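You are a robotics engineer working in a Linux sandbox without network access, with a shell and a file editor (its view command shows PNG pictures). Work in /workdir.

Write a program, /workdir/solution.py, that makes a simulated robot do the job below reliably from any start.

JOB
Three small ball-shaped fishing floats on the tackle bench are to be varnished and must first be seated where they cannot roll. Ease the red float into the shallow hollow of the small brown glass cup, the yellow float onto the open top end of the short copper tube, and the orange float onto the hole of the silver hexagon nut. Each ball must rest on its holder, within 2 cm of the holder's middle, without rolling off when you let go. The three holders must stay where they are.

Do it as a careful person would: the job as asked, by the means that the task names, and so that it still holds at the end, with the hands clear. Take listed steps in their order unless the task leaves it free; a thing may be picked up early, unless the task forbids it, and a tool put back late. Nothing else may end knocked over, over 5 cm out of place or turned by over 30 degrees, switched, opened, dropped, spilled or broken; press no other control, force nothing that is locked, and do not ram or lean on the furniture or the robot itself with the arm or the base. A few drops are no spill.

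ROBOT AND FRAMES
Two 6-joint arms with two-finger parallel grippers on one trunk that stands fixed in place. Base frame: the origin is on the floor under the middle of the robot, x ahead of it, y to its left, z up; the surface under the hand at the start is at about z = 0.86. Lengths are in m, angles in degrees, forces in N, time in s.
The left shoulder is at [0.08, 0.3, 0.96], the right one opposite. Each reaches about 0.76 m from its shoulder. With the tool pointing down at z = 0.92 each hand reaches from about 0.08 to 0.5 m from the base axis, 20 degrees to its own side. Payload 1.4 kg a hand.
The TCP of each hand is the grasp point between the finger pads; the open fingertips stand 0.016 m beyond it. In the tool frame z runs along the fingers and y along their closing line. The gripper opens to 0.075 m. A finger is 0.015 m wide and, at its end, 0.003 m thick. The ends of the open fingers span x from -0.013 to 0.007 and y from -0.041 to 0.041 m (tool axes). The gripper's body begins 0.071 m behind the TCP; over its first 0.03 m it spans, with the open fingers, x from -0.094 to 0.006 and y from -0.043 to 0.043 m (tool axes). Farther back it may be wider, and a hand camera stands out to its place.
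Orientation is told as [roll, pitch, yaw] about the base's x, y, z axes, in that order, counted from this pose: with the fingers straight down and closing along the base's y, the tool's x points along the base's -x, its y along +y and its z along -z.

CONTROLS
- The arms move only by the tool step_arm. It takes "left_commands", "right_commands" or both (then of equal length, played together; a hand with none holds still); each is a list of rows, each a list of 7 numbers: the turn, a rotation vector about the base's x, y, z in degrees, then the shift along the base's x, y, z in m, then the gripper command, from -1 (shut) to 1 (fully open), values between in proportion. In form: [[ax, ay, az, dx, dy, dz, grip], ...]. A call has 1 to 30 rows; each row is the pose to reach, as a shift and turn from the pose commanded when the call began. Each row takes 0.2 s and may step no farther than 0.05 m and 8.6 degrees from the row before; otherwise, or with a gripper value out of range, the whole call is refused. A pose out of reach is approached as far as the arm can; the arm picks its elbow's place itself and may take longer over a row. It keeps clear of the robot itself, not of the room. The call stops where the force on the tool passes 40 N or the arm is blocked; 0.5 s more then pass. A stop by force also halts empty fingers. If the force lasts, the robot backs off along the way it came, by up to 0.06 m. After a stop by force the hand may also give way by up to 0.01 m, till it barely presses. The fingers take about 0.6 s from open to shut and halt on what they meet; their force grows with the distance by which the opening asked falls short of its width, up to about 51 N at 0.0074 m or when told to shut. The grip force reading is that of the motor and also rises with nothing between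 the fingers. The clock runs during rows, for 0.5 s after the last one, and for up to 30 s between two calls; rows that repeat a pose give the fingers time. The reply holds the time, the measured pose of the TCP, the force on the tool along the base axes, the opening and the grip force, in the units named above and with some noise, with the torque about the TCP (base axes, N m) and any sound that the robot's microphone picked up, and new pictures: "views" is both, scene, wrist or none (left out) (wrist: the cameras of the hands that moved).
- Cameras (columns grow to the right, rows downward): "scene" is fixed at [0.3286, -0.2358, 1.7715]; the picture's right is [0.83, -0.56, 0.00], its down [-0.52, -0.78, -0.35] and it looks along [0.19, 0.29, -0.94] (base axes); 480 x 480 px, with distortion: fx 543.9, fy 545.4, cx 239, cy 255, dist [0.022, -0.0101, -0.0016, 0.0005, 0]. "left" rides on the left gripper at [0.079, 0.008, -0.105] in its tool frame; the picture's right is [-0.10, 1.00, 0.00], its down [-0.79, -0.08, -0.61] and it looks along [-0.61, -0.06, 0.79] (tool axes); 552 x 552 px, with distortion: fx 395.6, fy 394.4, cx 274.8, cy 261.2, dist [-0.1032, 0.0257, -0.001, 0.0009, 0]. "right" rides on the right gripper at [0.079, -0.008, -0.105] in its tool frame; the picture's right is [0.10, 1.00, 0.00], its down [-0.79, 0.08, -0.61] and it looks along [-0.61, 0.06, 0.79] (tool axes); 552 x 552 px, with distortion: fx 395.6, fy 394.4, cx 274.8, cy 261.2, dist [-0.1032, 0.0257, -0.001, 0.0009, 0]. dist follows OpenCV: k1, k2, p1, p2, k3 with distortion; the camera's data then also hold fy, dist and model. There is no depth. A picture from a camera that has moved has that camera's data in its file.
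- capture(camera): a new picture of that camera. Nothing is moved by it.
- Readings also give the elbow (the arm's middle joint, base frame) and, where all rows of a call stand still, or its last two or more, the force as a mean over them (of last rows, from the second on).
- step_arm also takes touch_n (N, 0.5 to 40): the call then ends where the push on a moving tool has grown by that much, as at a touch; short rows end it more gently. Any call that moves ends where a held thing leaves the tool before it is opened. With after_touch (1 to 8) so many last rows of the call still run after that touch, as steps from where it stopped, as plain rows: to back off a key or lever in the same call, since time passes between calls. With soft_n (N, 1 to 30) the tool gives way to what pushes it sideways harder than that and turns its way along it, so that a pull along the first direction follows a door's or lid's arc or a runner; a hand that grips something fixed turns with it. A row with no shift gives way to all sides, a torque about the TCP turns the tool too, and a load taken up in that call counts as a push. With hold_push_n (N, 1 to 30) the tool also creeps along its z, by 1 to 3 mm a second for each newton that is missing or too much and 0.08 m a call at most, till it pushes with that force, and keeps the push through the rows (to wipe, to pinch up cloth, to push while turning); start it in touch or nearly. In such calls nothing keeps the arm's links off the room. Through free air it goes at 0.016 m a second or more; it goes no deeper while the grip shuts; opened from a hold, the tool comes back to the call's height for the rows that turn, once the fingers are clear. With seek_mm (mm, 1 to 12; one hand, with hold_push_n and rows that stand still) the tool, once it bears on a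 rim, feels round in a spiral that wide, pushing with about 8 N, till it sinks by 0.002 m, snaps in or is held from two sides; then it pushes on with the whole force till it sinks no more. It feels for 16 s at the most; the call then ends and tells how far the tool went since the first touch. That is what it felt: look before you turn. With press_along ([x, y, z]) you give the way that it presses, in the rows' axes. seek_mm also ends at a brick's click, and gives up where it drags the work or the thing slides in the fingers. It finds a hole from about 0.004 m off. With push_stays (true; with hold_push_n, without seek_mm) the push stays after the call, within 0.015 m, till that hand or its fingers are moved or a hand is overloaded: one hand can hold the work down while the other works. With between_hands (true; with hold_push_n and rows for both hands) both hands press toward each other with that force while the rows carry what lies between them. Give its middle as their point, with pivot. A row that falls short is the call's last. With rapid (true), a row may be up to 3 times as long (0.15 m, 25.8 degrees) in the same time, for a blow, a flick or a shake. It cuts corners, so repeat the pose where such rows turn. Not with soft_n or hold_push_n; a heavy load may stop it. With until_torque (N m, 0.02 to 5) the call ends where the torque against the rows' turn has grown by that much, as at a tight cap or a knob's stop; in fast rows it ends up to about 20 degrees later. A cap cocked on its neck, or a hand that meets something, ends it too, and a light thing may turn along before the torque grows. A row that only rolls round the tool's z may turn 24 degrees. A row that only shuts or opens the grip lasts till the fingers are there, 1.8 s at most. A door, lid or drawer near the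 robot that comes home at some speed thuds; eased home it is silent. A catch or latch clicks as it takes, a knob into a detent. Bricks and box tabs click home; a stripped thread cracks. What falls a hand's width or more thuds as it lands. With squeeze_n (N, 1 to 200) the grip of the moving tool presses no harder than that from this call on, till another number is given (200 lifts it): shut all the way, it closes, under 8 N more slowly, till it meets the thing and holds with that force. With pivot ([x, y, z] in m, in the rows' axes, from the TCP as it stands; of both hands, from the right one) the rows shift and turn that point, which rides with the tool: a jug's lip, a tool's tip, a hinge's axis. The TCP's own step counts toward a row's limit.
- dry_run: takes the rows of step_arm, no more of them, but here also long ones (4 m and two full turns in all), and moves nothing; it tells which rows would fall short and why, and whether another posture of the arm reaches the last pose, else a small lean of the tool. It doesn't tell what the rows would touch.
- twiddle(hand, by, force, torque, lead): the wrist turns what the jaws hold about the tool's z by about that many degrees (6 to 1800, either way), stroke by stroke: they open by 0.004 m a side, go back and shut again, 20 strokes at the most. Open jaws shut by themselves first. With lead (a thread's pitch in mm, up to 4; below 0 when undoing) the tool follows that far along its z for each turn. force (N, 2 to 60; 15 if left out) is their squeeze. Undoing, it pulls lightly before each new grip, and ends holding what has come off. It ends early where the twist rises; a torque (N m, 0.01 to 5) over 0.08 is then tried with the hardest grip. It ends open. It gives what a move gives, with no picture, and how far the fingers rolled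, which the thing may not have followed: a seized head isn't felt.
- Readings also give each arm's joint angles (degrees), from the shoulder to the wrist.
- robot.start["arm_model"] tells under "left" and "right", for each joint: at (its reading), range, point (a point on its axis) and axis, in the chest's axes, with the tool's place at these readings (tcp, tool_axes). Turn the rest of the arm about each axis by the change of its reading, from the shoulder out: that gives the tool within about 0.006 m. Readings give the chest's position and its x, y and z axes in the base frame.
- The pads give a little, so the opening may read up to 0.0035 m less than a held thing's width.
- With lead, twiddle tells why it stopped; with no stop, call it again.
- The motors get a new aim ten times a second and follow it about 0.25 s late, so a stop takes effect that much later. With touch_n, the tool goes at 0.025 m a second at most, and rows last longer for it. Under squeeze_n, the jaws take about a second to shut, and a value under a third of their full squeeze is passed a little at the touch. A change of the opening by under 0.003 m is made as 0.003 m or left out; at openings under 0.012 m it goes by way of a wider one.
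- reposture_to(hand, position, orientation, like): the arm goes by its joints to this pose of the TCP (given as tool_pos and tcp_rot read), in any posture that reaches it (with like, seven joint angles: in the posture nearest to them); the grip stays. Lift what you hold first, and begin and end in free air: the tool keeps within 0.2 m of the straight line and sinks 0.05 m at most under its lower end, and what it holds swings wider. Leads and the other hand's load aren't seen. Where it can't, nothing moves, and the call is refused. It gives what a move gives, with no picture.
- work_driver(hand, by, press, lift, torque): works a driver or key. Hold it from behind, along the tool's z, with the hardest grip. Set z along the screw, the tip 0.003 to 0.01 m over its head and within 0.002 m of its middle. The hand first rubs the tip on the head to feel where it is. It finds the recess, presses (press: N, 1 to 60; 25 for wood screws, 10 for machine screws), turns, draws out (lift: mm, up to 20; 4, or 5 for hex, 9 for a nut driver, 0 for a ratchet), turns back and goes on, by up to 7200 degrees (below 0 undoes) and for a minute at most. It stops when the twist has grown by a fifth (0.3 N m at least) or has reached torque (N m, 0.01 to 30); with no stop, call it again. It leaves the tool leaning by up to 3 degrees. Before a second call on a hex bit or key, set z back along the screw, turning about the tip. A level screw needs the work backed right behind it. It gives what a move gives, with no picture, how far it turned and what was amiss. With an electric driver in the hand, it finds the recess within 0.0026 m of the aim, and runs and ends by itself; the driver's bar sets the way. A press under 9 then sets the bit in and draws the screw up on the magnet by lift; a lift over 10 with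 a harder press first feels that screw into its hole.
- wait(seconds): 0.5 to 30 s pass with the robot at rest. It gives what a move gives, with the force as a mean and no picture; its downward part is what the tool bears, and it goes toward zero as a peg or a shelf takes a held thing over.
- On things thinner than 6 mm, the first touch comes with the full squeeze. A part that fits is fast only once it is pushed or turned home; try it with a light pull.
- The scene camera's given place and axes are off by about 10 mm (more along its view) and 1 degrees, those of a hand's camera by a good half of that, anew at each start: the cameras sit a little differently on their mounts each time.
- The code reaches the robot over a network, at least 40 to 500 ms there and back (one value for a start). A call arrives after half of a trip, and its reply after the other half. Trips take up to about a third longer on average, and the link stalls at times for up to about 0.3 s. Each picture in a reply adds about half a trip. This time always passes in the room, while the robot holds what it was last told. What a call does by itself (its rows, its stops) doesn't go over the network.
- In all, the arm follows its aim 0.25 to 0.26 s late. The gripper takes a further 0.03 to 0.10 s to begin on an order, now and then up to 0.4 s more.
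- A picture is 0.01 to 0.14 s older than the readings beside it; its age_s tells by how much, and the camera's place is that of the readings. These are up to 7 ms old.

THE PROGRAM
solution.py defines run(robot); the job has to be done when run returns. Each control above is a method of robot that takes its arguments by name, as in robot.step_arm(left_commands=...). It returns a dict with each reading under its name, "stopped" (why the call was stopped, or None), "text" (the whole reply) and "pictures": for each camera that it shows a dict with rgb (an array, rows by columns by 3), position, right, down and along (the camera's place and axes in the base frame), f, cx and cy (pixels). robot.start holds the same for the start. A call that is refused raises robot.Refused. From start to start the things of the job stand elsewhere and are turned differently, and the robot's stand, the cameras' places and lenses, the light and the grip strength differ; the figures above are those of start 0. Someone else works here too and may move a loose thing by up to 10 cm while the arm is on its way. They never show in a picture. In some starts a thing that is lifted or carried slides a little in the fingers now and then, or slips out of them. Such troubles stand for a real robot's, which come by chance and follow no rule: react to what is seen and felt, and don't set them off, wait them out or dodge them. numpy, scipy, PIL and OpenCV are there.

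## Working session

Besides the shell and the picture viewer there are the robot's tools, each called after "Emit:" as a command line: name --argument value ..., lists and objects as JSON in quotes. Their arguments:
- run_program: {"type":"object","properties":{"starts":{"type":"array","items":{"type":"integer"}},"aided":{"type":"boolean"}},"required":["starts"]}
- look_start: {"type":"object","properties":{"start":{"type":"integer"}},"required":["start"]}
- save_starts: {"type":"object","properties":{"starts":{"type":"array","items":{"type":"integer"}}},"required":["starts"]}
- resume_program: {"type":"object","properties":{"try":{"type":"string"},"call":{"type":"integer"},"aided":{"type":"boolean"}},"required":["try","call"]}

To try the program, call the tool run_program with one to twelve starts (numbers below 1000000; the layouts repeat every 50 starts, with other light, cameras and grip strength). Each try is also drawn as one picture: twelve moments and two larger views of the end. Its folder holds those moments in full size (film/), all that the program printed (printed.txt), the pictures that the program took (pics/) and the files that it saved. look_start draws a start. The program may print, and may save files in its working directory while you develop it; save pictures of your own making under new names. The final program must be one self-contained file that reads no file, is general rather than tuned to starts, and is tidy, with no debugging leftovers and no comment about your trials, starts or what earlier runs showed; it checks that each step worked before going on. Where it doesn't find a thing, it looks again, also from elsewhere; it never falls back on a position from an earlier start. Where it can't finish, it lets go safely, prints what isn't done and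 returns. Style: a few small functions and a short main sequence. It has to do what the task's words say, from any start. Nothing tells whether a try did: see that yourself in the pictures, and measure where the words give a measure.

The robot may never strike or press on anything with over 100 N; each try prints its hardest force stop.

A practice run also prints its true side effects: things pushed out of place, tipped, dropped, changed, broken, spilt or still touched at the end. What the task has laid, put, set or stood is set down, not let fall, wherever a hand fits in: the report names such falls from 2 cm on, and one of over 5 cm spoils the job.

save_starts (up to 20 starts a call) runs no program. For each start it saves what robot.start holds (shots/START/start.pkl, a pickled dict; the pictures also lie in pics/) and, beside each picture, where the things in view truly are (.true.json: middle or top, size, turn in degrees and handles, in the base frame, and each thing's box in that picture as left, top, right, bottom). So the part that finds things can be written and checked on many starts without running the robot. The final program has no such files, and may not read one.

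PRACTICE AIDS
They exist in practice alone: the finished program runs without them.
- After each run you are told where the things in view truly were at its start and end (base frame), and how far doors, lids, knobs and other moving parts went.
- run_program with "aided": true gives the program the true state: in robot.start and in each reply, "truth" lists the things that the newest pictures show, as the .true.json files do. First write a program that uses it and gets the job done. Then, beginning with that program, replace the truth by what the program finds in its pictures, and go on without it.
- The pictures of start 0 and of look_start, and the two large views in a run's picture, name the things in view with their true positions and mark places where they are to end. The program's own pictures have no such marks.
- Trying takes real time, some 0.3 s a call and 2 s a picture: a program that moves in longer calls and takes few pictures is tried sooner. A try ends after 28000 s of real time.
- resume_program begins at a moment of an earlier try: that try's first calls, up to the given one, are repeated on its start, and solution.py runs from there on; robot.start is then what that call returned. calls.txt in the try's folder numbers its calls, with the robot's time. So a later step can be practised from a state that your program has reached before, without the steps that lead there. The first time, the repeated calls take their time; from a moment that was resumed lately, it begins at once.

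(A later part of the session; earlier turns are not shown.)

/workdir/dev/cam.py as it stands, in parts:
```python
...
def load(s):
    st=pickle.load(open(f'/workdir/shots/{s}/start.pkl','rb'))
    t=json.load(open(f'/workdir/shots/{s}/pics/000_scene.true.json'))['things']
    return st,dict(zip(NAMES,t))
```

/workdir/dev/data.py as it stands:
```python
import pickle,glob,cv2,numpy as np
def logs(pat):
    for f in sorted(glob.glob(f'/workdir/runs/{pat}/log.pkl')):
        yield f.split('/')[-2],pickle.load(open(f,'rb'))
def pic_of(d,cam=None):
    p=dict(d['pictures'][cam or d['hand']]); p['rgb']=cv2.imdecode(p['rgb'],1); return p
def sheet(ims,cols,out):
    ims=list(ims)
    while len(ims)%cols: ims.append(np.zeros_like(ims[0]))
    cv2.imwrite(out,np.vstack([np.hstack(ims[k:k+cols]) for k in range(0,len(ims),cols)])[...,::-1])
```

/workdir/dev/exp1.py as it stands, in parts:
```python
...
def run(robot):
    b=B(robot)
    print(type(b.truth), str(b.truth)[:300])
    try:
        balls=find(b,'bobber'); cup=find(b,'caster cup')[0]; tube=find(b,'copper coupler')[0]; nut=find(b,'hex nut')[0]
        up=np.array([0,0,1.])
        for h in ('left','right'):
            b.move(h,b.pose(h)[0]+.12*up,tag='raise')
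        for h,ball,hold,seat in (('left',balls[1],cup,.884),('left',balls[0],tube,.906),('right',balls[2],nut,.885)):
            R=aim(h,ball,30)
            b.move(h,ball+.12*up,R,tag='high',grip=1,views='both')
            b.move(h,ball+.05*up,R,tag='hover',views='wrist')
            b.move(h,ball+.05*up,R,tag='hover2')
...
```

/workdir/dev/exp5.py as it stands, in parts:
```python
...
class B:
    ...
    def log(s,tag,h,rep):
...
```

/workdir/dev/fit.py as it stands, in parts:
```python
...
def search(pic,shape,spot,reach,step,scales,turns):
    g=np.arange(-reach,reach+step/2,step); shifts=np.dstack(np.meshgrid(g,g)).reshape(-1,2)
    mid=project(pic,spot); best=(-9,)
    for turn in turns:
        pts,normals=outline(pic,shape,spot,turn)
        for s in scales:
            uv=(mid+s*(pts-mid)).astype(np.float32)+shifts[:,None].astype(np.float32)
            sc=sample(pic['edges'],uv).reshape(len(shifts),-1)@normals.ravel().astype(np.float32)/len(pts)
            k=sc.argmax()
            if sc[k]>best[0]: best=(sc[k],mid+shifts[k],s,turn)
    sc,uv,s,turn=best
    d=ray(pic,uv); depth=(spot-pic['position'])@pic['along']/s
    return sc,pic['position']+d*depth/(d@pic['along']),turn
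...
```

View /workdir/dev/m0.png

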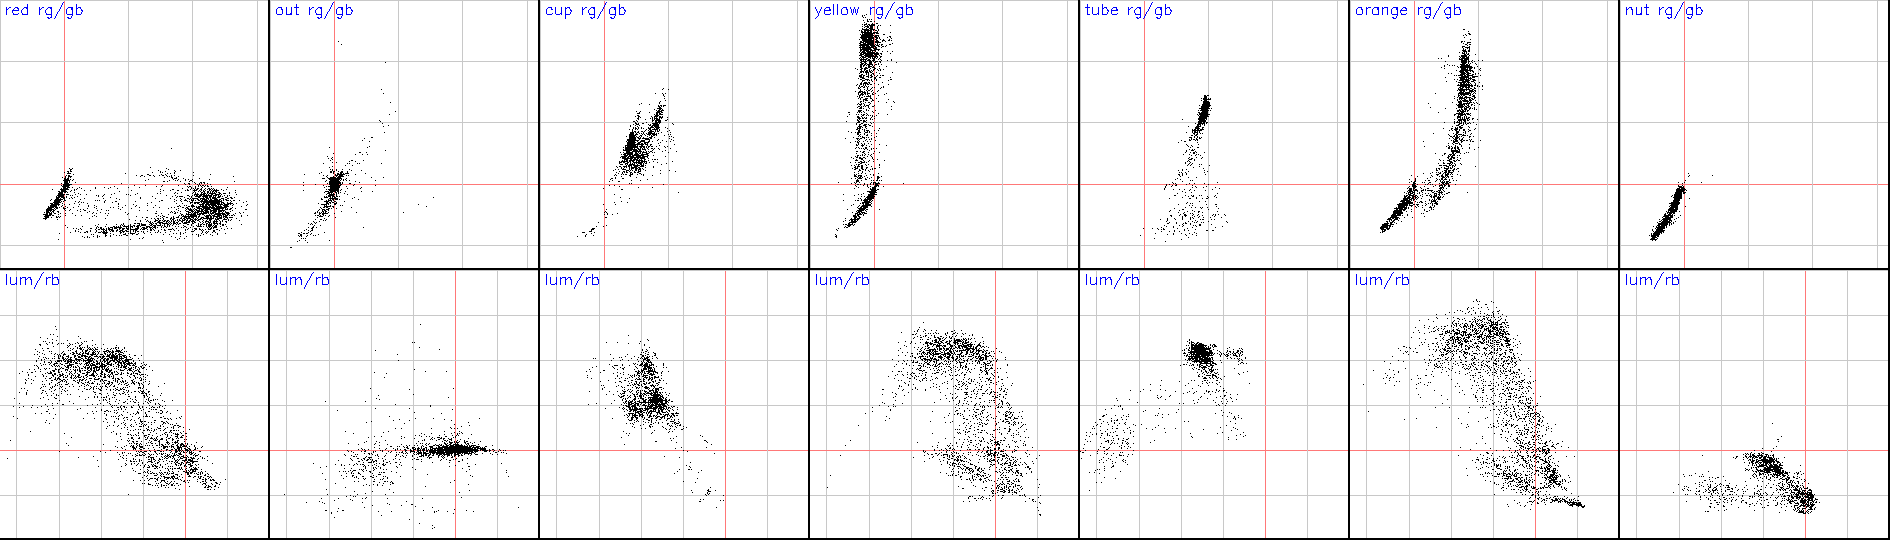

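```bash
cd /workdir/dev && cat > see.py <<'EOF'
import cv2
import numpy as np

UP = np.array([0.0, 0.0, 1.0])
BENCH_Z = 0.86
SEATS = {"red": "cup", "yellow": "tube", "orange": "nut"}
HEIGHT = {"float": 0.016, "cup": 0.012, "tube": 0.034, "nut": 0.010}
SHAPES = {
    "float": (24, [[(0.0175 * np.cos(a), 0.0175 * np.sin(a)) for a in np.linspace(-1.5, 1.5, 13)]]),
    "cup": (12, [[(0.019, -0.012), (0.020, 0)]]),
    "tube": (12, [[(0.012, -0.034), (0.012, 0)], [(0.009, 0)]]),
    "nut": (6, [[(0.012, -0.010), (0.012, 0)], [(0.012, 0)], [(0.0062, 0)]]),
}
COLOURS = {
    "red": [(-2.2, 0.3), (0.6, 2.0), (-0.5, 0.3)],
    "yellow": [(-1.8, 0.6), (-0.3, 0.14), (0.45, 2.0)],
    "orange": [(-1.8, 0.4), (0.2, 0.62), (0.55, 2.0)],
    "pale": [(-1.0, 1.2), (-0.45, 0.02), (-0.8, -0.1)],
    "brown": [(-1.5, -0.3), (0.1, 0.55), (0.08, 0.7)],
    "dim": [(-1.5, -0.15), (-0.12, 0.55), (-0.35, 0.7)],
    "copper": [(-1.3, 0.1), (0.17, 0.62), (0.0, 0.8)],
    "bore": [(-2.5, -1.0), (-0.2, 0.7), (-0.6, 0.5)],
}
TINTS = {
    "red": {"red": 1, "pale": 0.7, "yellow": -1, "orange": -1},
    "yellow": {"yellow": 1, "pale": 0.7, "red": -1, "orange": -1},
    "orange": {"orange": 1, "pale": 0.7, "red": -1, "yellow": -1},
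    "cup": {"brown": 0.5, "dim": 0.5},
    "tube": {"copper": 1, "bore": 0.7},
    "nut": {"pale": 1},
}


def unit(v):
    return v / np.linalg.norm(v)


def kind(name):
    return "float" if name in SEATS else name


def lathe(rings, sides, turn):
    a = (np.arange(sides) + turn) * 2 * np.pi / sides
    return np.vstack([np.c_[r * np.cos(a), r * np.sin(a), np.full(sides, z)] for r, z in rings])


def sample(image, pixels):
    flat = np.float32(pixels).reshape(-1, pixels.shape[-2], 2)
    return cv2.remap(image, flat, None, cv2.INTER_LINEAR).reshape(pixels.shape[:-1] + (-1,))


def edge_field(rgb):
    r, g, b = cv2.GaussianBlur(np.float32(rgb), (0, 0), 1.0).transpose(2, 0, 1)
    gy, gx = np.gradient(np.dstack([(r + g + b) / 3, r - 1.3 * g, g - 1.45 * b]), axis=(0, 1))
    energy = (gx * gx + gy * gy).sum(2)
    level = cv2.GaussianBlur(energy, (0, 0), 2.5) + 3 * np.median(energy) + 1e-3
    return np.dstack([(gx * gx - gy * gy).sum(2), 2 * (gx * gy).sum(2)]) / level[..., None]


class View:
    def __init__(self, picture):
        self.eye = np.array(picture["position"])
        self.axes = np.array([picture["right"], picture["down"], picture["along"]])
        self.lens = np.array([[picture["f"], 0, picture["cx"]], [0, picture["fy"], picture["cy"]], [0, 0, 1]])
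        self.dist = np.array(picture["dist"], float)
        self.edges = edge_field(picture["rgb"])
        r, g, b = np.log(cv2.GaussianBlur(np.float32(picture["rgb"]), (0, 0), 0.7) + 12).transpose(2, 0, 1)
        self.tones = np.dstack([(r + g + b) / 3, r - g, g - b])
        self.tones -= self.bench_tone()
        self.fields = {}

    def project(self, points):
        local = (np.reshape(points, (-1, 3)) - self.eye) @ self.axes.T
        local[:, 2] = np.maximum(local[:, 2], 0.7 * np.hypot(local[:, 0], local[:, 1]) + 1e-6)
        pixels = cv2.projectPoints(local, np.zeros(3), np.zeros(3), self.lens, self.dist)[0]
        return pixels.reshape(np.shape(points)[:-1] + (2,))

    def rays(self, pixels):
        flat = cv2.undistortPoints(np.float64(pixels).reshape(-1, 1, 2), self.lens, self.dist)[:, 0]
        return (np.c_[flat, np.ones(len(flat))] @ self.axes).reshape(np.shape(pixels)[:-1] + (3,))

    def on_plane(self, pixels, z):
        rays = self.rays(pixels)
        return self.eye + rays * (z - self.eye[2]) / np.minimum(rays[..., 2:], -1e-6)

    def bench_tone(self):
        v, u = np.mgrid[4:len(self.tones):8, 4:len(self.tones):8].reshape(2, -1)
        x, y, _ = self.on_plane(np.c_[u, v], BENCH_Z).T
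        tones = self.tones[v, u]
        wood = (tones[:, 0] > 3.9) & (tones[:, 1] + tones[:, 2] > 0.3)
        bench = wood & (x > 0.36) & (x < 0.8) & (abs(y) < 0.35)
        return np.median(tones[bench if bench.sum() > 50 else slice(None)], axis=0)

    def colour(self, name):
        low, high = np.float32(COLOURS[name]).T
        return np.clip(np.minimum(self.tones - low, high - self.tones).min(2) / 0.12 + 0.5, 0, 1)

    def field(self, name):
        if name not in self.fields:
            tint = sum(weight * self.colour(c) for c, weight in TINTS[name].items())
            self.fields[name] = np.float32(np.dstack([self.edges, np.minimum(tint, 1)]))
        return self.fields[name]

    def stencil(self, name, spot, turn, count=60):
        sides, parts = SHAPES[kind(name)]
        hulls = [cv2.convexHull(np.float32(self.project(spot + lathe(p, sides, turn))))[:, 0] for p in parts]
        starts, spans = np.vstack(hulls), np.vstack([np.roll(h, -1, 0) - h for h in hulls])
        lengths = np.linalg.norm(spans, axis=1)
        ends = np.cumsum(lengths)

        def spread(n, total):
            at = (np.arange(n) + 0.5) / n * total
            k = np.searchsorted(ends, at)
            return starts[k] + spans[k] * (1 - (ends[k] - at) / lengths[k])[:, None], spans[k]

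        edge, along = spread(count, ends[-1])
        angle = 2 * np.arctan2(along[:, 1], along[:, 0])
        rim = spread(12, ends[len(hulls[0]) - 1])[0]
        middle = rim.mean(0)
        points = np.vstack([edge] + [middle + s * (rim - middle) for s in (0.45, 0.8, 1.35)])
        weights = np.zeros((len(points), 3))
        weights[:count, :2] = -np.c_[np.cos(angle), np.sin(angle)] / count
        weights[count:, 2] = np.repeat([0.5, 0.5, -1], 12) / 12
        return points, np.float32(weights.ravel())

    def search(self, name, spot, reach, step, scales, turns, pull=0.0):
        grid = np.arange(-reach, reach + step / 2, step)
        shifts = np.float32(np.dstack(np.meshgrid(grid, grid)).reshape(-1, 2))
        anchor, depth = self.project(spot), (spot - self.eye) @ self.axes[2]
        aside = (shifts ** 2).sum(1) * (depth / self.lens[0, 0]) ** 2
        best = (-np.inf,)
        for turn in turns:
            points, weights = self.stencil(name, spot, turn)
            for scale in scales:
                pixels = np.float32(anchor + scale * (points - anchor)) + shifts[:, None]
                scores = sample(self.field(name), pixels).reshape(len(shifts), -1) @ weights
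                scores -= pull * (aside + (depth / scale - depth) ** 2)
                k = scores.argmax()
                if scores[k] > best[0]:
                    best = scores[k], anchor + shifts[k], depth / scale
        return best[0], self.eye + self.rays(best[1]) * best[2]

    def locate(self, name, guess, doubt):
        depth = max((guess - self.eye) @ self.axes[2], 0.08)
        span = min(doubt / depth, 0.25)
        turns = np.arange(1 if name in SEATS else 8) / 8
        scales = np.exp(np.linspace(-span, span, 2 * int(span / 0.03) + 3))
        score, spot = self.search(name, guess, self.lens[0, 0] * doubt / depth, 1.5, scales,
                                  turns[::2] if name == "nut" else [0], 0.3 / doubt ** 2)
        return self.search(name, spot, 2.4, 0.4, np.exp(np.linspace(-0.035, 0.035, 15)), turns)

    def candidates(self, name):
        z = BENCH_Z + HEIGHT[kind(name)]
        found = []
        for x in np.arange(0.32, 0.8, 0.05):
            for y in np.arange(-0.45, 0.46, 0.05):
                spot = np.array([x, y, z])
                for reach, step, scales in ((17, 1, [1]), (1.5, 0.5, [0.95, 1, 1.05])):
                    score, spot = self.search(name, spot, reach, step, scales, [0, 0.5])
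                    spot = self.on_plane(self.project(spot), z)
                    if score < 0.5:
                        break
                else:
                    found.append((score, name, spot))
        return found
EOF
cat > s1.py <<'EOF'
from see import *
import data,cam,time,sys,pickle,glob,json,os
def cases():
    for f in sorted(glob.glob('/workdir/shots/*/start.pkl'),key=lambda f:int(f.split('/')[-2])):
        s=int(f.split('/')[-2]); st,T=cam.load(s); yield 's%d'%s,st['pictures']['scene'],T
    for name,L in data.logs('00[7]_*'):
        for k,(tag,d) in enumerate(L):
            if tag=='survey': yield name[4:]+'_%d'%k,data.pic_of(d,'scene'),d['T']
if __name__=='__main__':
  out={}
  for tag,p,T in cases():
    t0=time.time(); v=View(p); line=tag.ljust(12); C={n:v.candidates(n) for n in TINTS}
    for n in TINTS:
        c=np.array(T[n]['centre']); 
        if n not in SEATS: c[2]=T[n]['foot_top_z'][1]
        X=v.on_plane(v.project(c),BENCH_Z+HEIGHT[kind(n)])
        good=[x for x in C[n] if np.linalg.norm(x[2]-X)<.03]; bad=[x for x in C[n] if np.linalg.norm(x[2]-X)>=.03]
        g=max([x[0] for x in good],default=0); b=max(bad,key=lambda x:x[0],default=(0,0,np.zeros(3)))
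        near=min(T,key=lambda m:np.linalg.norm(b[2][:2]-T[m]['centre'][:2])); near=near[:3] if np.linalg.norm(b[2][:2]-T[near]['centre'][:2])<.04 else '%d,%d'%tuple(b[2][:2]*100)
        line+=' |%s %.1f %.1f %-6s'%(n[0],g,b[0],near)
    print(line)
  print(time.time()-t0)
EOF
python s1.py
```

```text
s0           |r 2.9 1.4 70,36  |y 2.9 1.7 47,21  |o 2.8 2.4 cup    |c 3.1 1.7 tub    |t 2.7 1.8 69,40  |n 2.4 1.3 41,30 
s1           |r 3.0 1.5 69,44  |y 3.0 1.5 69,44  |o 3.0 2.1 cup    |c 3.4 1.8 ora    |t 2.7 1.7 40,43  |n 2.4 1.4 41,-26
s2           |r 3.1 1.3 46,21  |y 2.8 1.3 70,39  |o 2.9 1.9 cup    |c 3.3 2.8 cup    |t 2.3 1.7 69,41  |n 0.0 2.3 nut   
s3           |r 3.0 1.4 cup    |y 2.9 1.4 cup    |o 2.9 1.4 cup    |c 2.4 1.7 tub    |t 2.7 1.4 80,40  |n 2.1 1.3 39,19 
s4           |r 2.9 1.6 cup    |y 2.9 1.6 cup    |o 2.6 1.7 cup    |c 3.0 1.6 tub    |t 2.6 1.6 65,47  |n 2.5 1.5 68,0  
s5           |r 3.0 1.5 48,32  |y 2.9 1.5 48,32  |o 3.1 2.3 cup    |c 3.3 1.6 ora    |t 2.3 1.7 68,40  |n 2.2 1.4 70,-5 
s6           |r 3.1 1.5 cup    |y 2.9 1.5 cup    |o 3.0 1.5 cup    |c 2.5 1.7 tub    |t 2.8 1.5 73,42  |n 2.2 1.3 73,39 
s7           |r 3.1 1.5 cup    |y 3.0 1.5 cup    |o 2.9 1.5 cup    |c 2.6 1.5 tub    |t 2.7 1.4 ora    |n 2.0 1.3 77,-9 
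s8           |r 2.8 1.5 34,20  |y 2.8 1.6 34,20  |o 2.6 1.6 34,20  |c 1.4 1.8 ora    |t 1.8 1.6 64,39  |n 2.1 1.4 72,-9 
s9           |r 3.0 1.4 49,-41 |y 2.8 1.4 49,-41 |o 2.8 2.4 cup    |c 3.3 1.5 ora    |t 1.7 1.7 cup    |n 2.3 1.4 37,35 
s10          |r 3.0 1.6 cup    |y 2.9 1.6 cup    |o 2.5 1.6 cup    |c 3.2 1.5 tub    |t 2.7 1.5 cup    |n 2.1 1.3 39,-27
s11          |r 3.0 1.7 cup    |y 2.9 1.7 cup    |o 2.9 2.1 cup    |c 3.0 1.5 tub    |t 2.7 1.8 cup    |n 2.3 1.5 74,46 
s12          |r 2.9 1.7 31,-41 |y 3.0 1.7 31,-41 |o 2.8 2.0 cup    |c 3.4 1.7 red    |t 2.4 1.5 cup    |n 2.0 1.4 41,-30
s13          |r 3.0 1.3 41,26  |y 2.7 1.3 41,26  |o 2.7 1.3 41,26  |c 2.9 1.7 ora    |t 1.8 1.3 ora    |n 2.3 1.2 74,1  
s14          |r 2.9 1.5 42,21  |y 2.9 1.5 cup    |o 2.8 2.1 cup    |c 3.2 1.5 ora    |t 2.3 1.6 65,41  |n 2.3 1.4 68,-4 
s15          |r 3.0 1.8 34,-33 |y 2.9 1.8 34,-33 |o 2.7 1.8 34,-33 |c 2.4 1.6 tub    |t 2.7 1.4 ora    |n 2.1 1.5 34,-34
s16          |r 3.0 1.4 79,42  |y 2.9 1.4 79,42  |o 2.8 1.4 79,42  |c 2.5 1.6 red    |t 2.8 1.4 81,47  |n 2.1 1.2 81,43 
s17          |r 3.1 1.3 54,-35 |y 2.7 1.3 54,-35 |o 2.7 2.0 cup    |c 3.6 1.8 ora    |t 2.5 1.4 70,40  |n 2.4 1.4 40,-26
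s18          |r 3.0 1.5 cup    |y 3.0 1.5 cup    |o 2.7 1.5 cup    |c 2.5 1.8 ora    |t 2.6 1.5 ora    |n 2.0 1.4 76,40 
s19          |r 3.0 1.3 41,23  |y 2.8 1.1 32,46  |o 2.6 1.8 cup    |c 2.4 1.9 ora    |t 1.8 1.3 nut    |n 2.6 1.3 36,26 
start50_5    |r 3.0 1.3 44,20  |y 3.0 1.3 44,20  |o 2.7 1.9 cup    |c 3.4 1.4 red    |t 2.5 1.6 ora    |n 2.1 1.3 71,-9 
start50_15   |r 2.9 1.4 44,20  |y 3.0 1.3 44,20  |o 2.6 1.9 cup    |c 3.4 1.4 yel    |t 2.5 1.5 ora    |n 2.1 1.3 71,-9 
start50_32   |r 3.0 1.4 44,20  |y 3.0 1.4 44,20  |o 2.6 1.4 44,20  |c 1.7 1.4 yel    |t 2.5 1.5 ora    |n 2.1 1.3 71,-9 
start50_42   |r 2.9 1.4 44,20  |y 2.2 1.4 44,20  |o 2.6 1.4 44,20  |c 1.7 1.4 ora    |t 2.5 1.5 ora    |n 2.1 1.3 71,-9 
start50_59   |r 2.9 1.3 44,20  |y 2.3 1.3 44,20  |o 2.6 1.3 44,20  |c 1.6 1.4 ora    |t 0.7 1.5 ora    |n 2.1 1.3 70,-9 
start50_69   |r 2.9 1.4 44,20  |y 2.3 1.3 44,20  |o 2.8 1.3 44,20  |c 1.7 1.5 ora    |t 0.7 1.5 ora    |n 2.1 1.3 71,-9 
start50_86   |r 2.9 1.4 44,20  |y 2.3 1.3 44,20  |o 2.7 1.3 44,20  |c 1.7 1.4 ora    |t 0.7 1.5 ora    |n 0.7 1.3 71,-9 
start52_5    |r 3.0 1.6 cup    |y 2.8 1.6 cup    |o 2.6 1.6 cup    |c 2.1 1.5 red    |t 1.6 1.1 ora    |n 2.4 1.2 68,-5 
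start52_15   |r 3.0 1.6 cup    |y 2.8 1.6 cup    |o 2.6 1.6 cup    |c 2.1 1.5 red    |t 1.6 1.2 ora    |n 2.4 1.2 68,-5 
start52_32   |r 2.7 1.3 28,-1  |y 2.8 1.3 28,-1  |o 2.6 1.3 28,-1  |c 1.3 1.4 ora    |t 1.6 1.1 ora    |n 2.4 1.2 68,-5 
start52_42   |r 2.7 1.2 28,-1  |y 1.9 1.2 28,-1  |o 2.6 1.2 28,-1  |c 1.3 1.4 ora    |t 1.6 1.2 ora    |n 2.4 1.4 yel   
start52_59   |r 2.7 1.3 tub    |y 2.2 1.2 28,-1  |o 2.6 1.3 tub    |c 1.3 1.4 ora    |t 0.9 1.1 ora    |n 2.4 1.4 tub   
start52_69   |r 2.7 1.3 tub    |y 2.2 1.2 28,-1  |o 1.8 1.3 tub    |c 1.3 1.1 42,24  |t 0.9 1.1 73,-23 |n 2.4 1.4 tub   
start52_86   |r 2.7 1.3 tub    |y 2.2 1.2 28,-1  |o 2.0 1.3 tub    |c 1.3 1.1 42,24  |t 0.9 1.1 73,-23 |n 0.0 1.5 tub   
start55_5    |r 2.9 1.3 36,30  |y 2.9 1.3 36,30  |o 2.9 2.4 cup    |c 3.1 1.9 ora    |t 2.3 1.7 66,45  |n 2.3 1.4 70,-3 
start55_15   |r 2.0 1.3 36,30  |y 2.9 1.3 36,30  |o 2.9 2.4 cup    |c 3.1 1.8 ora    |t 2.3 1.7 66,45  |n 2.3 1.4 70,-3 
start55_32   |r 2.2 1.3 36,30  |y 2.9 1.3 cup    |o 2.9 1.3 cup    |c 1.0 1.8 ora    |t 2.3 1.7 66,45  |n 2.3 1.5 70,-3 
start55_42   |r 2.2 1.2 36,30  |y 2.9 1.3 cup    |o 2.9 1.2 cup    |c 1.0 1.8 ora    |t 2.3 1.7 66,45  |n 2.3 1.5 70,-3 
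start55_59   |r 2.2 1.2 36,30  |y 3.0 1.3 cup    |o 2.9 1.2 cup    |c 1.0 1.9 ora    |t 1.1 1.7 66,45  |n 2.3 1.5 70,-3 
start55_69   |r 2.2 2.8 ora    |y 3.0 2.8 ora    |o 2.8 1.3 cup    |c 1.0 1.6 ora    |t 1.1 1.7 66,45  |n 2.3 1.4 red   
start55_86   |r 2.2 2.9 nut    |y 3.0 2.9 nut    |o 2.9 1.3 cup    |c 1.0 1.4 ora    |t 1.1 1.7 66,45  |n 1.1 1.5 70,-3 
start57_5    |r 3.1 1.1 ora    |y 2.8 1.2 red    |o 2.7 1.9 cup    |c 3.5 1.5 ora    |t 2.1 1.4 cup    |n 2.2 1.2 74,12 
start57_15   |r 3.2 1.1 ora    |y 2.8 1.2 red    |o 2.7 1.9 cup    |c 3.5 1.6 ora    |t 2.1 1.4 cup    |n 2.2 1.2 74,12 
start57_32   |r 2.6 1.1 ora    |y 2.8 1.1 ora    |o 2.7 1.0 yel    |c 1.8 1.5 ora    |t 2.1 1.1 ora    |n 2.2 1.2 74,12 
start57_42   |r 2.6 1.4 yel    |y 2.2 1.1 ora    |o 2.7 1.4 yel    |c 1.8 1.6 ora    |t 2.1 1.1 ora    |n 2.2 1.3 yel   
start57_59   |r 2.6 1.7 tub    |y 2.4 1.1 ora    |o 2.7 1.7 tub    |c 1.8 1.5 ora    |t 0.8 1.1 ora    |n 2.2 1.6 tub   
start57_69   |r 2.6 1.7 tub    |y 2.4 1.0 ora    |o 2.7 1.7 tub    |c 1.8 1.4 ora    |t 0.8 1.0 ora    |n 2.2 1.6 tub   
start57_86   |r 2.6 1.7 tub    |y 2.4 1.1 nut    |o 2.9 1.7 tub    |c 1.8 1.4 nut    |t 0.8 1.2 nut    |n 0.6 1.6 tub   
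4.109032392501831
```

Emit:
save_starts --starts '[100,101,102,103,104,105,106,107,108,109,110,111,112,113,114,115,116,117,118,119]'

```text
shots/100: start.pkl, pics/000_scene.true.json, pics/000_right.true.json, pics/000_left.true.json
shots/101: start.pkl, pics/000_scene.true.json, pics/000_right.true.json, pics/000_left.true.json
shots/102: start.pkl, pics/000_scene.true.json, pics/000_right.true.json, pics/000_left.true.json
shots/103: start.pkl, pics/000_scene.true.json, pics/000_right.true.json, pics/000_left.true.json
shots/104: start.pkl, pics/000_scene.true.json, pics/000_right.true.json, pics/000_left.true.json
shots/105: start.pkl, pics/000_scene.true.json, pics/000_right.true.json, pics/000_left.true.json
shots/106: start.pkl, pics/000_scene.true.json, pics/000_right.true.json, pics/000_left.true.json
shots/107: start.pkl, pics/000_scene.true.json, pics/000_right.true.json, pics/000_left.true.json
shots/108: start.pkl, pics/000_scene.true.json, pics/000_right.true.json, pics/000_left.true.json
shots/109: start.pkl, pics/000_scene.true.json, pics/000_right.true.json, pics/000_left.true.json
shots/110: start.pkl, pics/000_scene.true.json, pics/000_right.true.json, pics/000_left.true.json
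shots/111: start.pkl, pics/000_scene.true.json, pics/000_right.true.json, pics/000_left.true.json
shots/112: start.pkl, pics/000_scene.true.json, pics/000_right.true.json, pics/000_left.true.json
shots/113: start.pkl, pics/000_scene.true.json, pics/000_right.true.json, pics/000_left.true.json
shots/114: start.pkl, pics/000_scene.true.json, pics/000_right.true.json, pics/000_left.true.json
shots/115: start.pkl, pics/000_scene.true.json, pics/000_right.true.json, pics/000_left.true.json
shots/116: start.pkl, pics/000_scene.true.json, pics/000_right.true.json, pics/000_left.true.json
shots/117: start.pkl, pics/000_scene.true.json, pics/000_right.true.json, pics/000_left.true.json
shots/118: start.pkl, pics/000_scene.true.json, pics/000_right.true.json, pics/000_left.true.json
shots/119: start.pkl, pics/000_scene.true.json, pics/000_right.true.json, pics/000_left.true.json
```

Emit:
save_starts --starts '[150,151,152,153,154,155,156,157,158,159,160,161,162,163,164,165,166,167,168,169]'

```text
shots/150: start.pkl, pics/000_scene.true.json, pics/000_right.true.json, pics/000_left.true.json
shots/151: start.pkl, pics/000_scene.true.json, pics/000_right.true.json, pics/000_left.true.json
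shots/152: start.pkl, pics/000_scene.true.json, pics/000_right.true.json, pics/000_left.true.json
shots/153: start.pkl, pics/000_scene.true.json, pics/000_right.true.json, pics/000_left.true.json
shots/154: start.pkl, pics/000_scene.true.json, pics/000_right.true.json, pics/000_left.true.json
shots/155: start.pkl, pics/000_scene.true.json, pics/000_right.true.json, pics/000_left.true.json
shots/156: start.pkl, pics/000_scene.true.json, pics/000_right.true.json, pics/000_left.true.json
shots/157: start.pkl, pics/000_scene.true.json, pics/000_right.true.json, pics/000_left.true.json
shots/158: start.pkl, pics/000_scene.true.json, pics/000_right.true.json, pics/000_left.true.json
shots/159: start.pkl, pics/000_scene.true.json, pics/000_right.true.json, pics/000_left.true.json
shots/160: start.pkl, pics/000_scene.true.json, pics/000_right.true.json, pics/000_left.true.json
shots/161: start.pkl, pics/000_scene.true.json, pics/000_right.true.json, pics/000_left.true.json
shots/162: start.pkl, pics/000_scene.true.json, pics/000_right.true.json, pics/000_left.true.json
shots/163: start.pkl, pics/000_scene.true.json, pics/000_right.true.json, pics/000_left.true.json
shots/164: start.pkl, pics/000_scene.true.json, pics/000_right.true.json, pics/000_left.true.json
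shots/165: start.pkl, pics/000_scene.true.json, pics/000_right.true.json, pics/000_left.true.json
shots/166: start.pkl, pics/000_scene.true.json, pics/000_right.true.json, pics/000_left.true.json
shots/167: start.pkl, pics/000_scene.true.json, pics/000_right.true.json, pics/000_left.true.json
shots/168: start.pkl, pics/000_scene.true.json, pics/000_right.true.json, pics/000_left.true.json
shots/169: start.pkl, pics/000_scene.true.json, pics/000_right.true.json, pics/000_left.true.json
```

Emit:
save_starts --starts '[200,201,202,203,204,205,206,207,208,209,210,211,212,213,214,215,216,217,218,219]'

```text
shots/200: start.pkl, pics/000_scene.true.json, pics/000_right.true.json, pics/000_left.true.json
shots/201: start.pkl, pics/000_scene.true.json, pics/000_right.true.json, pics/000_left.true.json
shots/202: start.pkl, pics/000_scene.true.json, pics/000_right.true.json, pics/000_left.true.json
shots/203: start.pkl, pics/000_scene.true.json, pics/000_right.true.json, pics/000_left.true.json
shots/204: start.pkl, pics/000_scene.true.json, pics/000_right.true.json, pics/000_left.true.json
shots/205: start.pkl, pics/000_scene.true.json, pics/000_right.true.json, pics/000_left.true.json
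shots/206: start.pkl, pics/000_scene.true.json, pics/000_right.true.json, pics/000_left.true.json
shots/207: start.pkl, pics/000_scene.true.json, pics/000_right.true.json, pics/000_left.true.json
shots/208: start.pkl, pics/000_scene.true.json, pics/000_right.true.json, pics/000_left.true.json
shots/209: start.pkl, pics/000_scene.true.json, pics/000_right.true.json, pics/000_left.true.json
shots/210: start.pkl, pics/000_scene.true.json, pics/000_right.true.json, pics/000_left.true.json
shots/211: start.pkl, pics/000_scene.true.json, pics/000_right.true.json, pics/000_left.true.json
shots/212: start.pkl, pics/000_scene.true.json, pics/000_right.true.json, pics/000_left.true.json
shots/213: start.pkl, pics/000_scene.true.json, pics/000_right.true.json, pics/000_left.true.json
shots/214: start.pkl, pics/000_scene.true.json, pics/000_right.true.json, pics/000_left.true.json
shots/215: start.pkl, pics/000_scene.true.json, pics/000_right.true.json, pics/000_left.true.json
shots/216: start.pkl, pics/000_scene.true.json, pics/000_right.true.json, pics/000_left.true.json
shots/217: start.pkl, pics/000_scene.true.json, pics/000_right.true.json, pics/000_left.true.json
shots/218: start.pkl, pics/000_scene.true.json, pics/000_right.true.json, pics/000_left.true.json
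shots/219: start.pkl, pics/000_scene.true.json, pics/000_right.true.json, pics/000_left.true.json
```

```bash
cd /workdir/dev && cat > s2.py <<'EOF'
from see import *
import data,cam,glob,pickle,json
from multiprocessing import Pool
def one(s):
    st,T=cam.load(s); p=st['pictures']['scene']; v=View(p); out={}
    if [T[n]['name'] for n in cam.NAMES]!=['bobber','copper coupler','bobber','caster cup','bobber','hex nut']: return s,None
    for n in TINTS:
        b=T[n]['box']; uv=np.array([(b[0]+b[2])/2,(b[1]+b[3])/2]); X=v.on_plane(uv,T[n]['centre'][2])
        C=v.candidates(n); good=[x for x in C if np.linalg.norm(x[2]-X)<.026]
        g=max(good,key=lambda x:x[0],default=(0,n,X))
        out[n]=dict(g=g,C=C,X=X,true=np.array(T[n]['centre']),crop=cv2.getRectSubPix(p['rgb'],(40,40),tuple(map(float,uv))))
    return s,out
if __name__=='__main__':
    cv2.setNumThreads(1)
    S=sorted(int(f.split('/')[-2]) for f in glob.glob('/workdir/shots/*/start.pkl'))
    R=dict(Pool(2).map(one,S)); print('skipped',[s for s in R if R[s] is None]); R={s:r for s,r in R.items() if r}
    pickle.dump(R,open('res2.pkl','wb')); ims=[]
    for n in TINTS:
        w=sorted(R,key=lambda s:R[s][n]['g'][0])[:12]
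        bad=[(round(float(c[0]),1),s,tuple(int(x) for x in c[2][:2]*100)) for s,r in R.items() for c in [max([c for c in r[n]['C'] if min(np.linalg.norm(c[2][:2]-q['X'][:2]) for q in r.values())>.03 and abs(c[2][1])<.38],key=lambda c:c[0],default=(0,0,np.zeros(3)))]]
        print(n,'weak',[round(float(R[s][n]['g'][0]),1) for s in w],'false',sorted(bad)[::-1][:6])
        if n in SEATS: continue
        for s in w:
            im=cv2.resize(R[s][n]['crop'],(150,150),interpolation=cv2.INTER_CUBIC); cv2.putText(im,'%d %.1f'%(s,R[s][n]['g'][0]),(4,14),0,.5,(255,255,255),1); ims.append(im)
    data.sheet(ims,12,'m0.png')
    E=np.array([[r[n]['g'][2][:2]-r[n]['true'][:2] for n in TINTS] for r in R.values()])*1000
    print('err pct',np.percentile(np.linalg.norm(E,axis=2),[50,90,99,100]).round(),'spread',np.percentile(np.linalg.norm(E-E.mean(1,keepdims=True),axis=2),[50,90,99,100]).round())
EOF
python s2.py
```

```text
skipped []
red weak [2.8, 2.8, 2.9, 2.9, 2.9, 2.9, 2.9, 2.9, 2.9, 2.9, 2.9, 2.9] false [(2.0, 119, (40, 25)), (1.9, 115, (35, -34)), (1.8, 101, (39, 24)), (1.8, 15, (34, -33)), (1.7, 213, (42, 28)), (1.7, 167, (44, 23))]
yellow weak [2.4, 2.6, 2.7, 2.7, 2.7, 2.7, 2.7, 2.8, 2.8, 2.8, 2.8, 2.8] false [(1.9, 213, (42, 28)), (1.9, 115, (35, -34)), (1.8, 15, (34, -33)), (1.7, 167, (44, 23)), (1.7, 0, (47, 21)), (1.6, 207, (45, 25))]
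orange weak [2.1, 2.4, 2.5, 2.5, 2.5, 2.6, 2.6, 2.6, 2.6, 2.6, 2.6, 2.6] false [(1.9, 213, (42, 28)), (1.9, 115, (35, -34)), (1.8, 15, (34, -33)), (1.7, 167, (44, 23)), (1.7, 0, (47, 21)), (1.6, 207, (45, 25))]
cup weak [1.3, 1.4, 1.4, 1.9, 2.0, 2.2, 2.2, 2.3, 2.3, 2.3, 2.3, 2.3] false [(1.6, 107, (80, -35)), (1.5, 168, (78, -37)), (1.4, 218, (76, -35)), (1.4, 213, (80, -11)), (1.4, 212, (30, -37)), (1.4, 209, (80, -33))]
tube weak [1.3, 1.5, 1.5, 1.5, 1.6, 1.6, 1.7, 1.8, 1.8, 1.8, 1.8, 1.8] false [(1.7, 156, (67, 36)), (1.5, 208, (63, 29)), (1.5, 158, (62, 34)), (1.4, 200, (65, 33)), (1.4, 165, (80, -4)), (1.4, 155, (79, -5))]
nut weak [1.9, 2.0, 2.0, 2.0, 2.0, 2.0, 2.0, 2.0, 2.1, 2.1, 2.1, 2.1] false [(1.6, 115, (34, -35)), (1.5, 213, (40, -23)), (1.5, 162, (70, -3)), (1.5, 159, (70, 18)), (1.5, 15, (34, -34)), (1.5, 4, (68, 0))]
err pct [14. 27. 37. 47.] spread [2. 4. 7. 9.]
```

View /workdir/dev/m0.png

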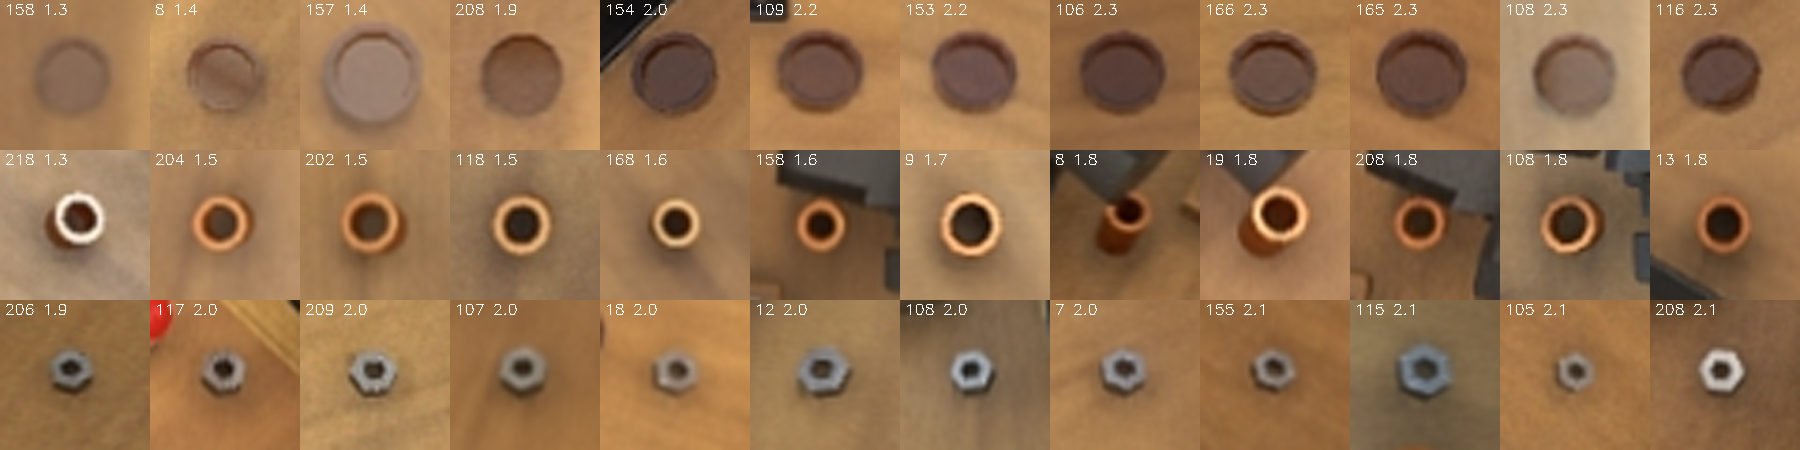

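```bash
cd /workdir/dev && cat > f1.py <<'EOF'
from see import *
import data,glob,pickle
from scipy.spatial.transform import Rotation as Rot
def tips(images):
    grey=np.max([cv2.GaussianBlur(np.float32(im),(0,0),1).mean(2) for im in images],axis=0)
    body=np.median(grey[400:440,:][grey[400:440,:]<np.percentile(grey[400:440],35)]); back=np.percentile(grey[100:330],60)
    dark=cv2.morphologyEx(np.uint8(grey<(.6*body+.4*back)),cv2.MORPH_OPEN,np.ones((3,3)))
    lab=cv2.connectedComponents(dark)[1]; keep=np.isin(lab,np.unique(lab[400][dark[400]>0]))
    v,u=np.nonzero(keep); out=[]
    for side in (u<275,u>=275):
        top=side&(v<=v[side].min()+4); out.append([u[top].mean(),v[side].min()])
    return np.array(out),grey,keep
if __name__=='__main__':
    ims=[]; rows=[]
    for f in sorted(glob.glob('/workdir/shots/*/start.pkl')):
        st=pickle.load(open(f,'rb'))
        for h in('left','right'):
            t,grey,keep=tips([st['pictures'][h]['rgb']]); rows.append((h=='left',*t.ravel()))
            if len(ims)<24:
                im=st['pictures'][h]['rgb'].copy()
                for q in t: cv2.circle(im,(int(q[0]),int(q[1])),7,(0,255,0),2)
                ims.append(cv2.resize(im,(240,240),interpolation=cv2.INTER_AREA))
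    data.sheet(ims,8,'m0.png'); rows=np.array(rows)
    for k in (1,0): print(np.percentile(rows[rows[:,0]==k,1:],[0,5,25,50,75,95,100],axis=0).round().T)
EOF
python f1.py
```

```text
[[136. 155. 161. 166. 179. 260. 267.]
 [ 52. 201. 216. 224. 235. 245. 253.]
 [276. 313. 377. 385. 393. 421. 490.]
 [ 37. 191. 202. 210. 220. 317. 373.]]
[[140. 145. 154. 161. 171. 181. 189.]
 [189. 194. 203. 210. 216. 225. 231.]
 [360. 366. 376. 387. 395. 418. 438.]
 [206. 211. 220. 228. 234. 243. 249.]]
```

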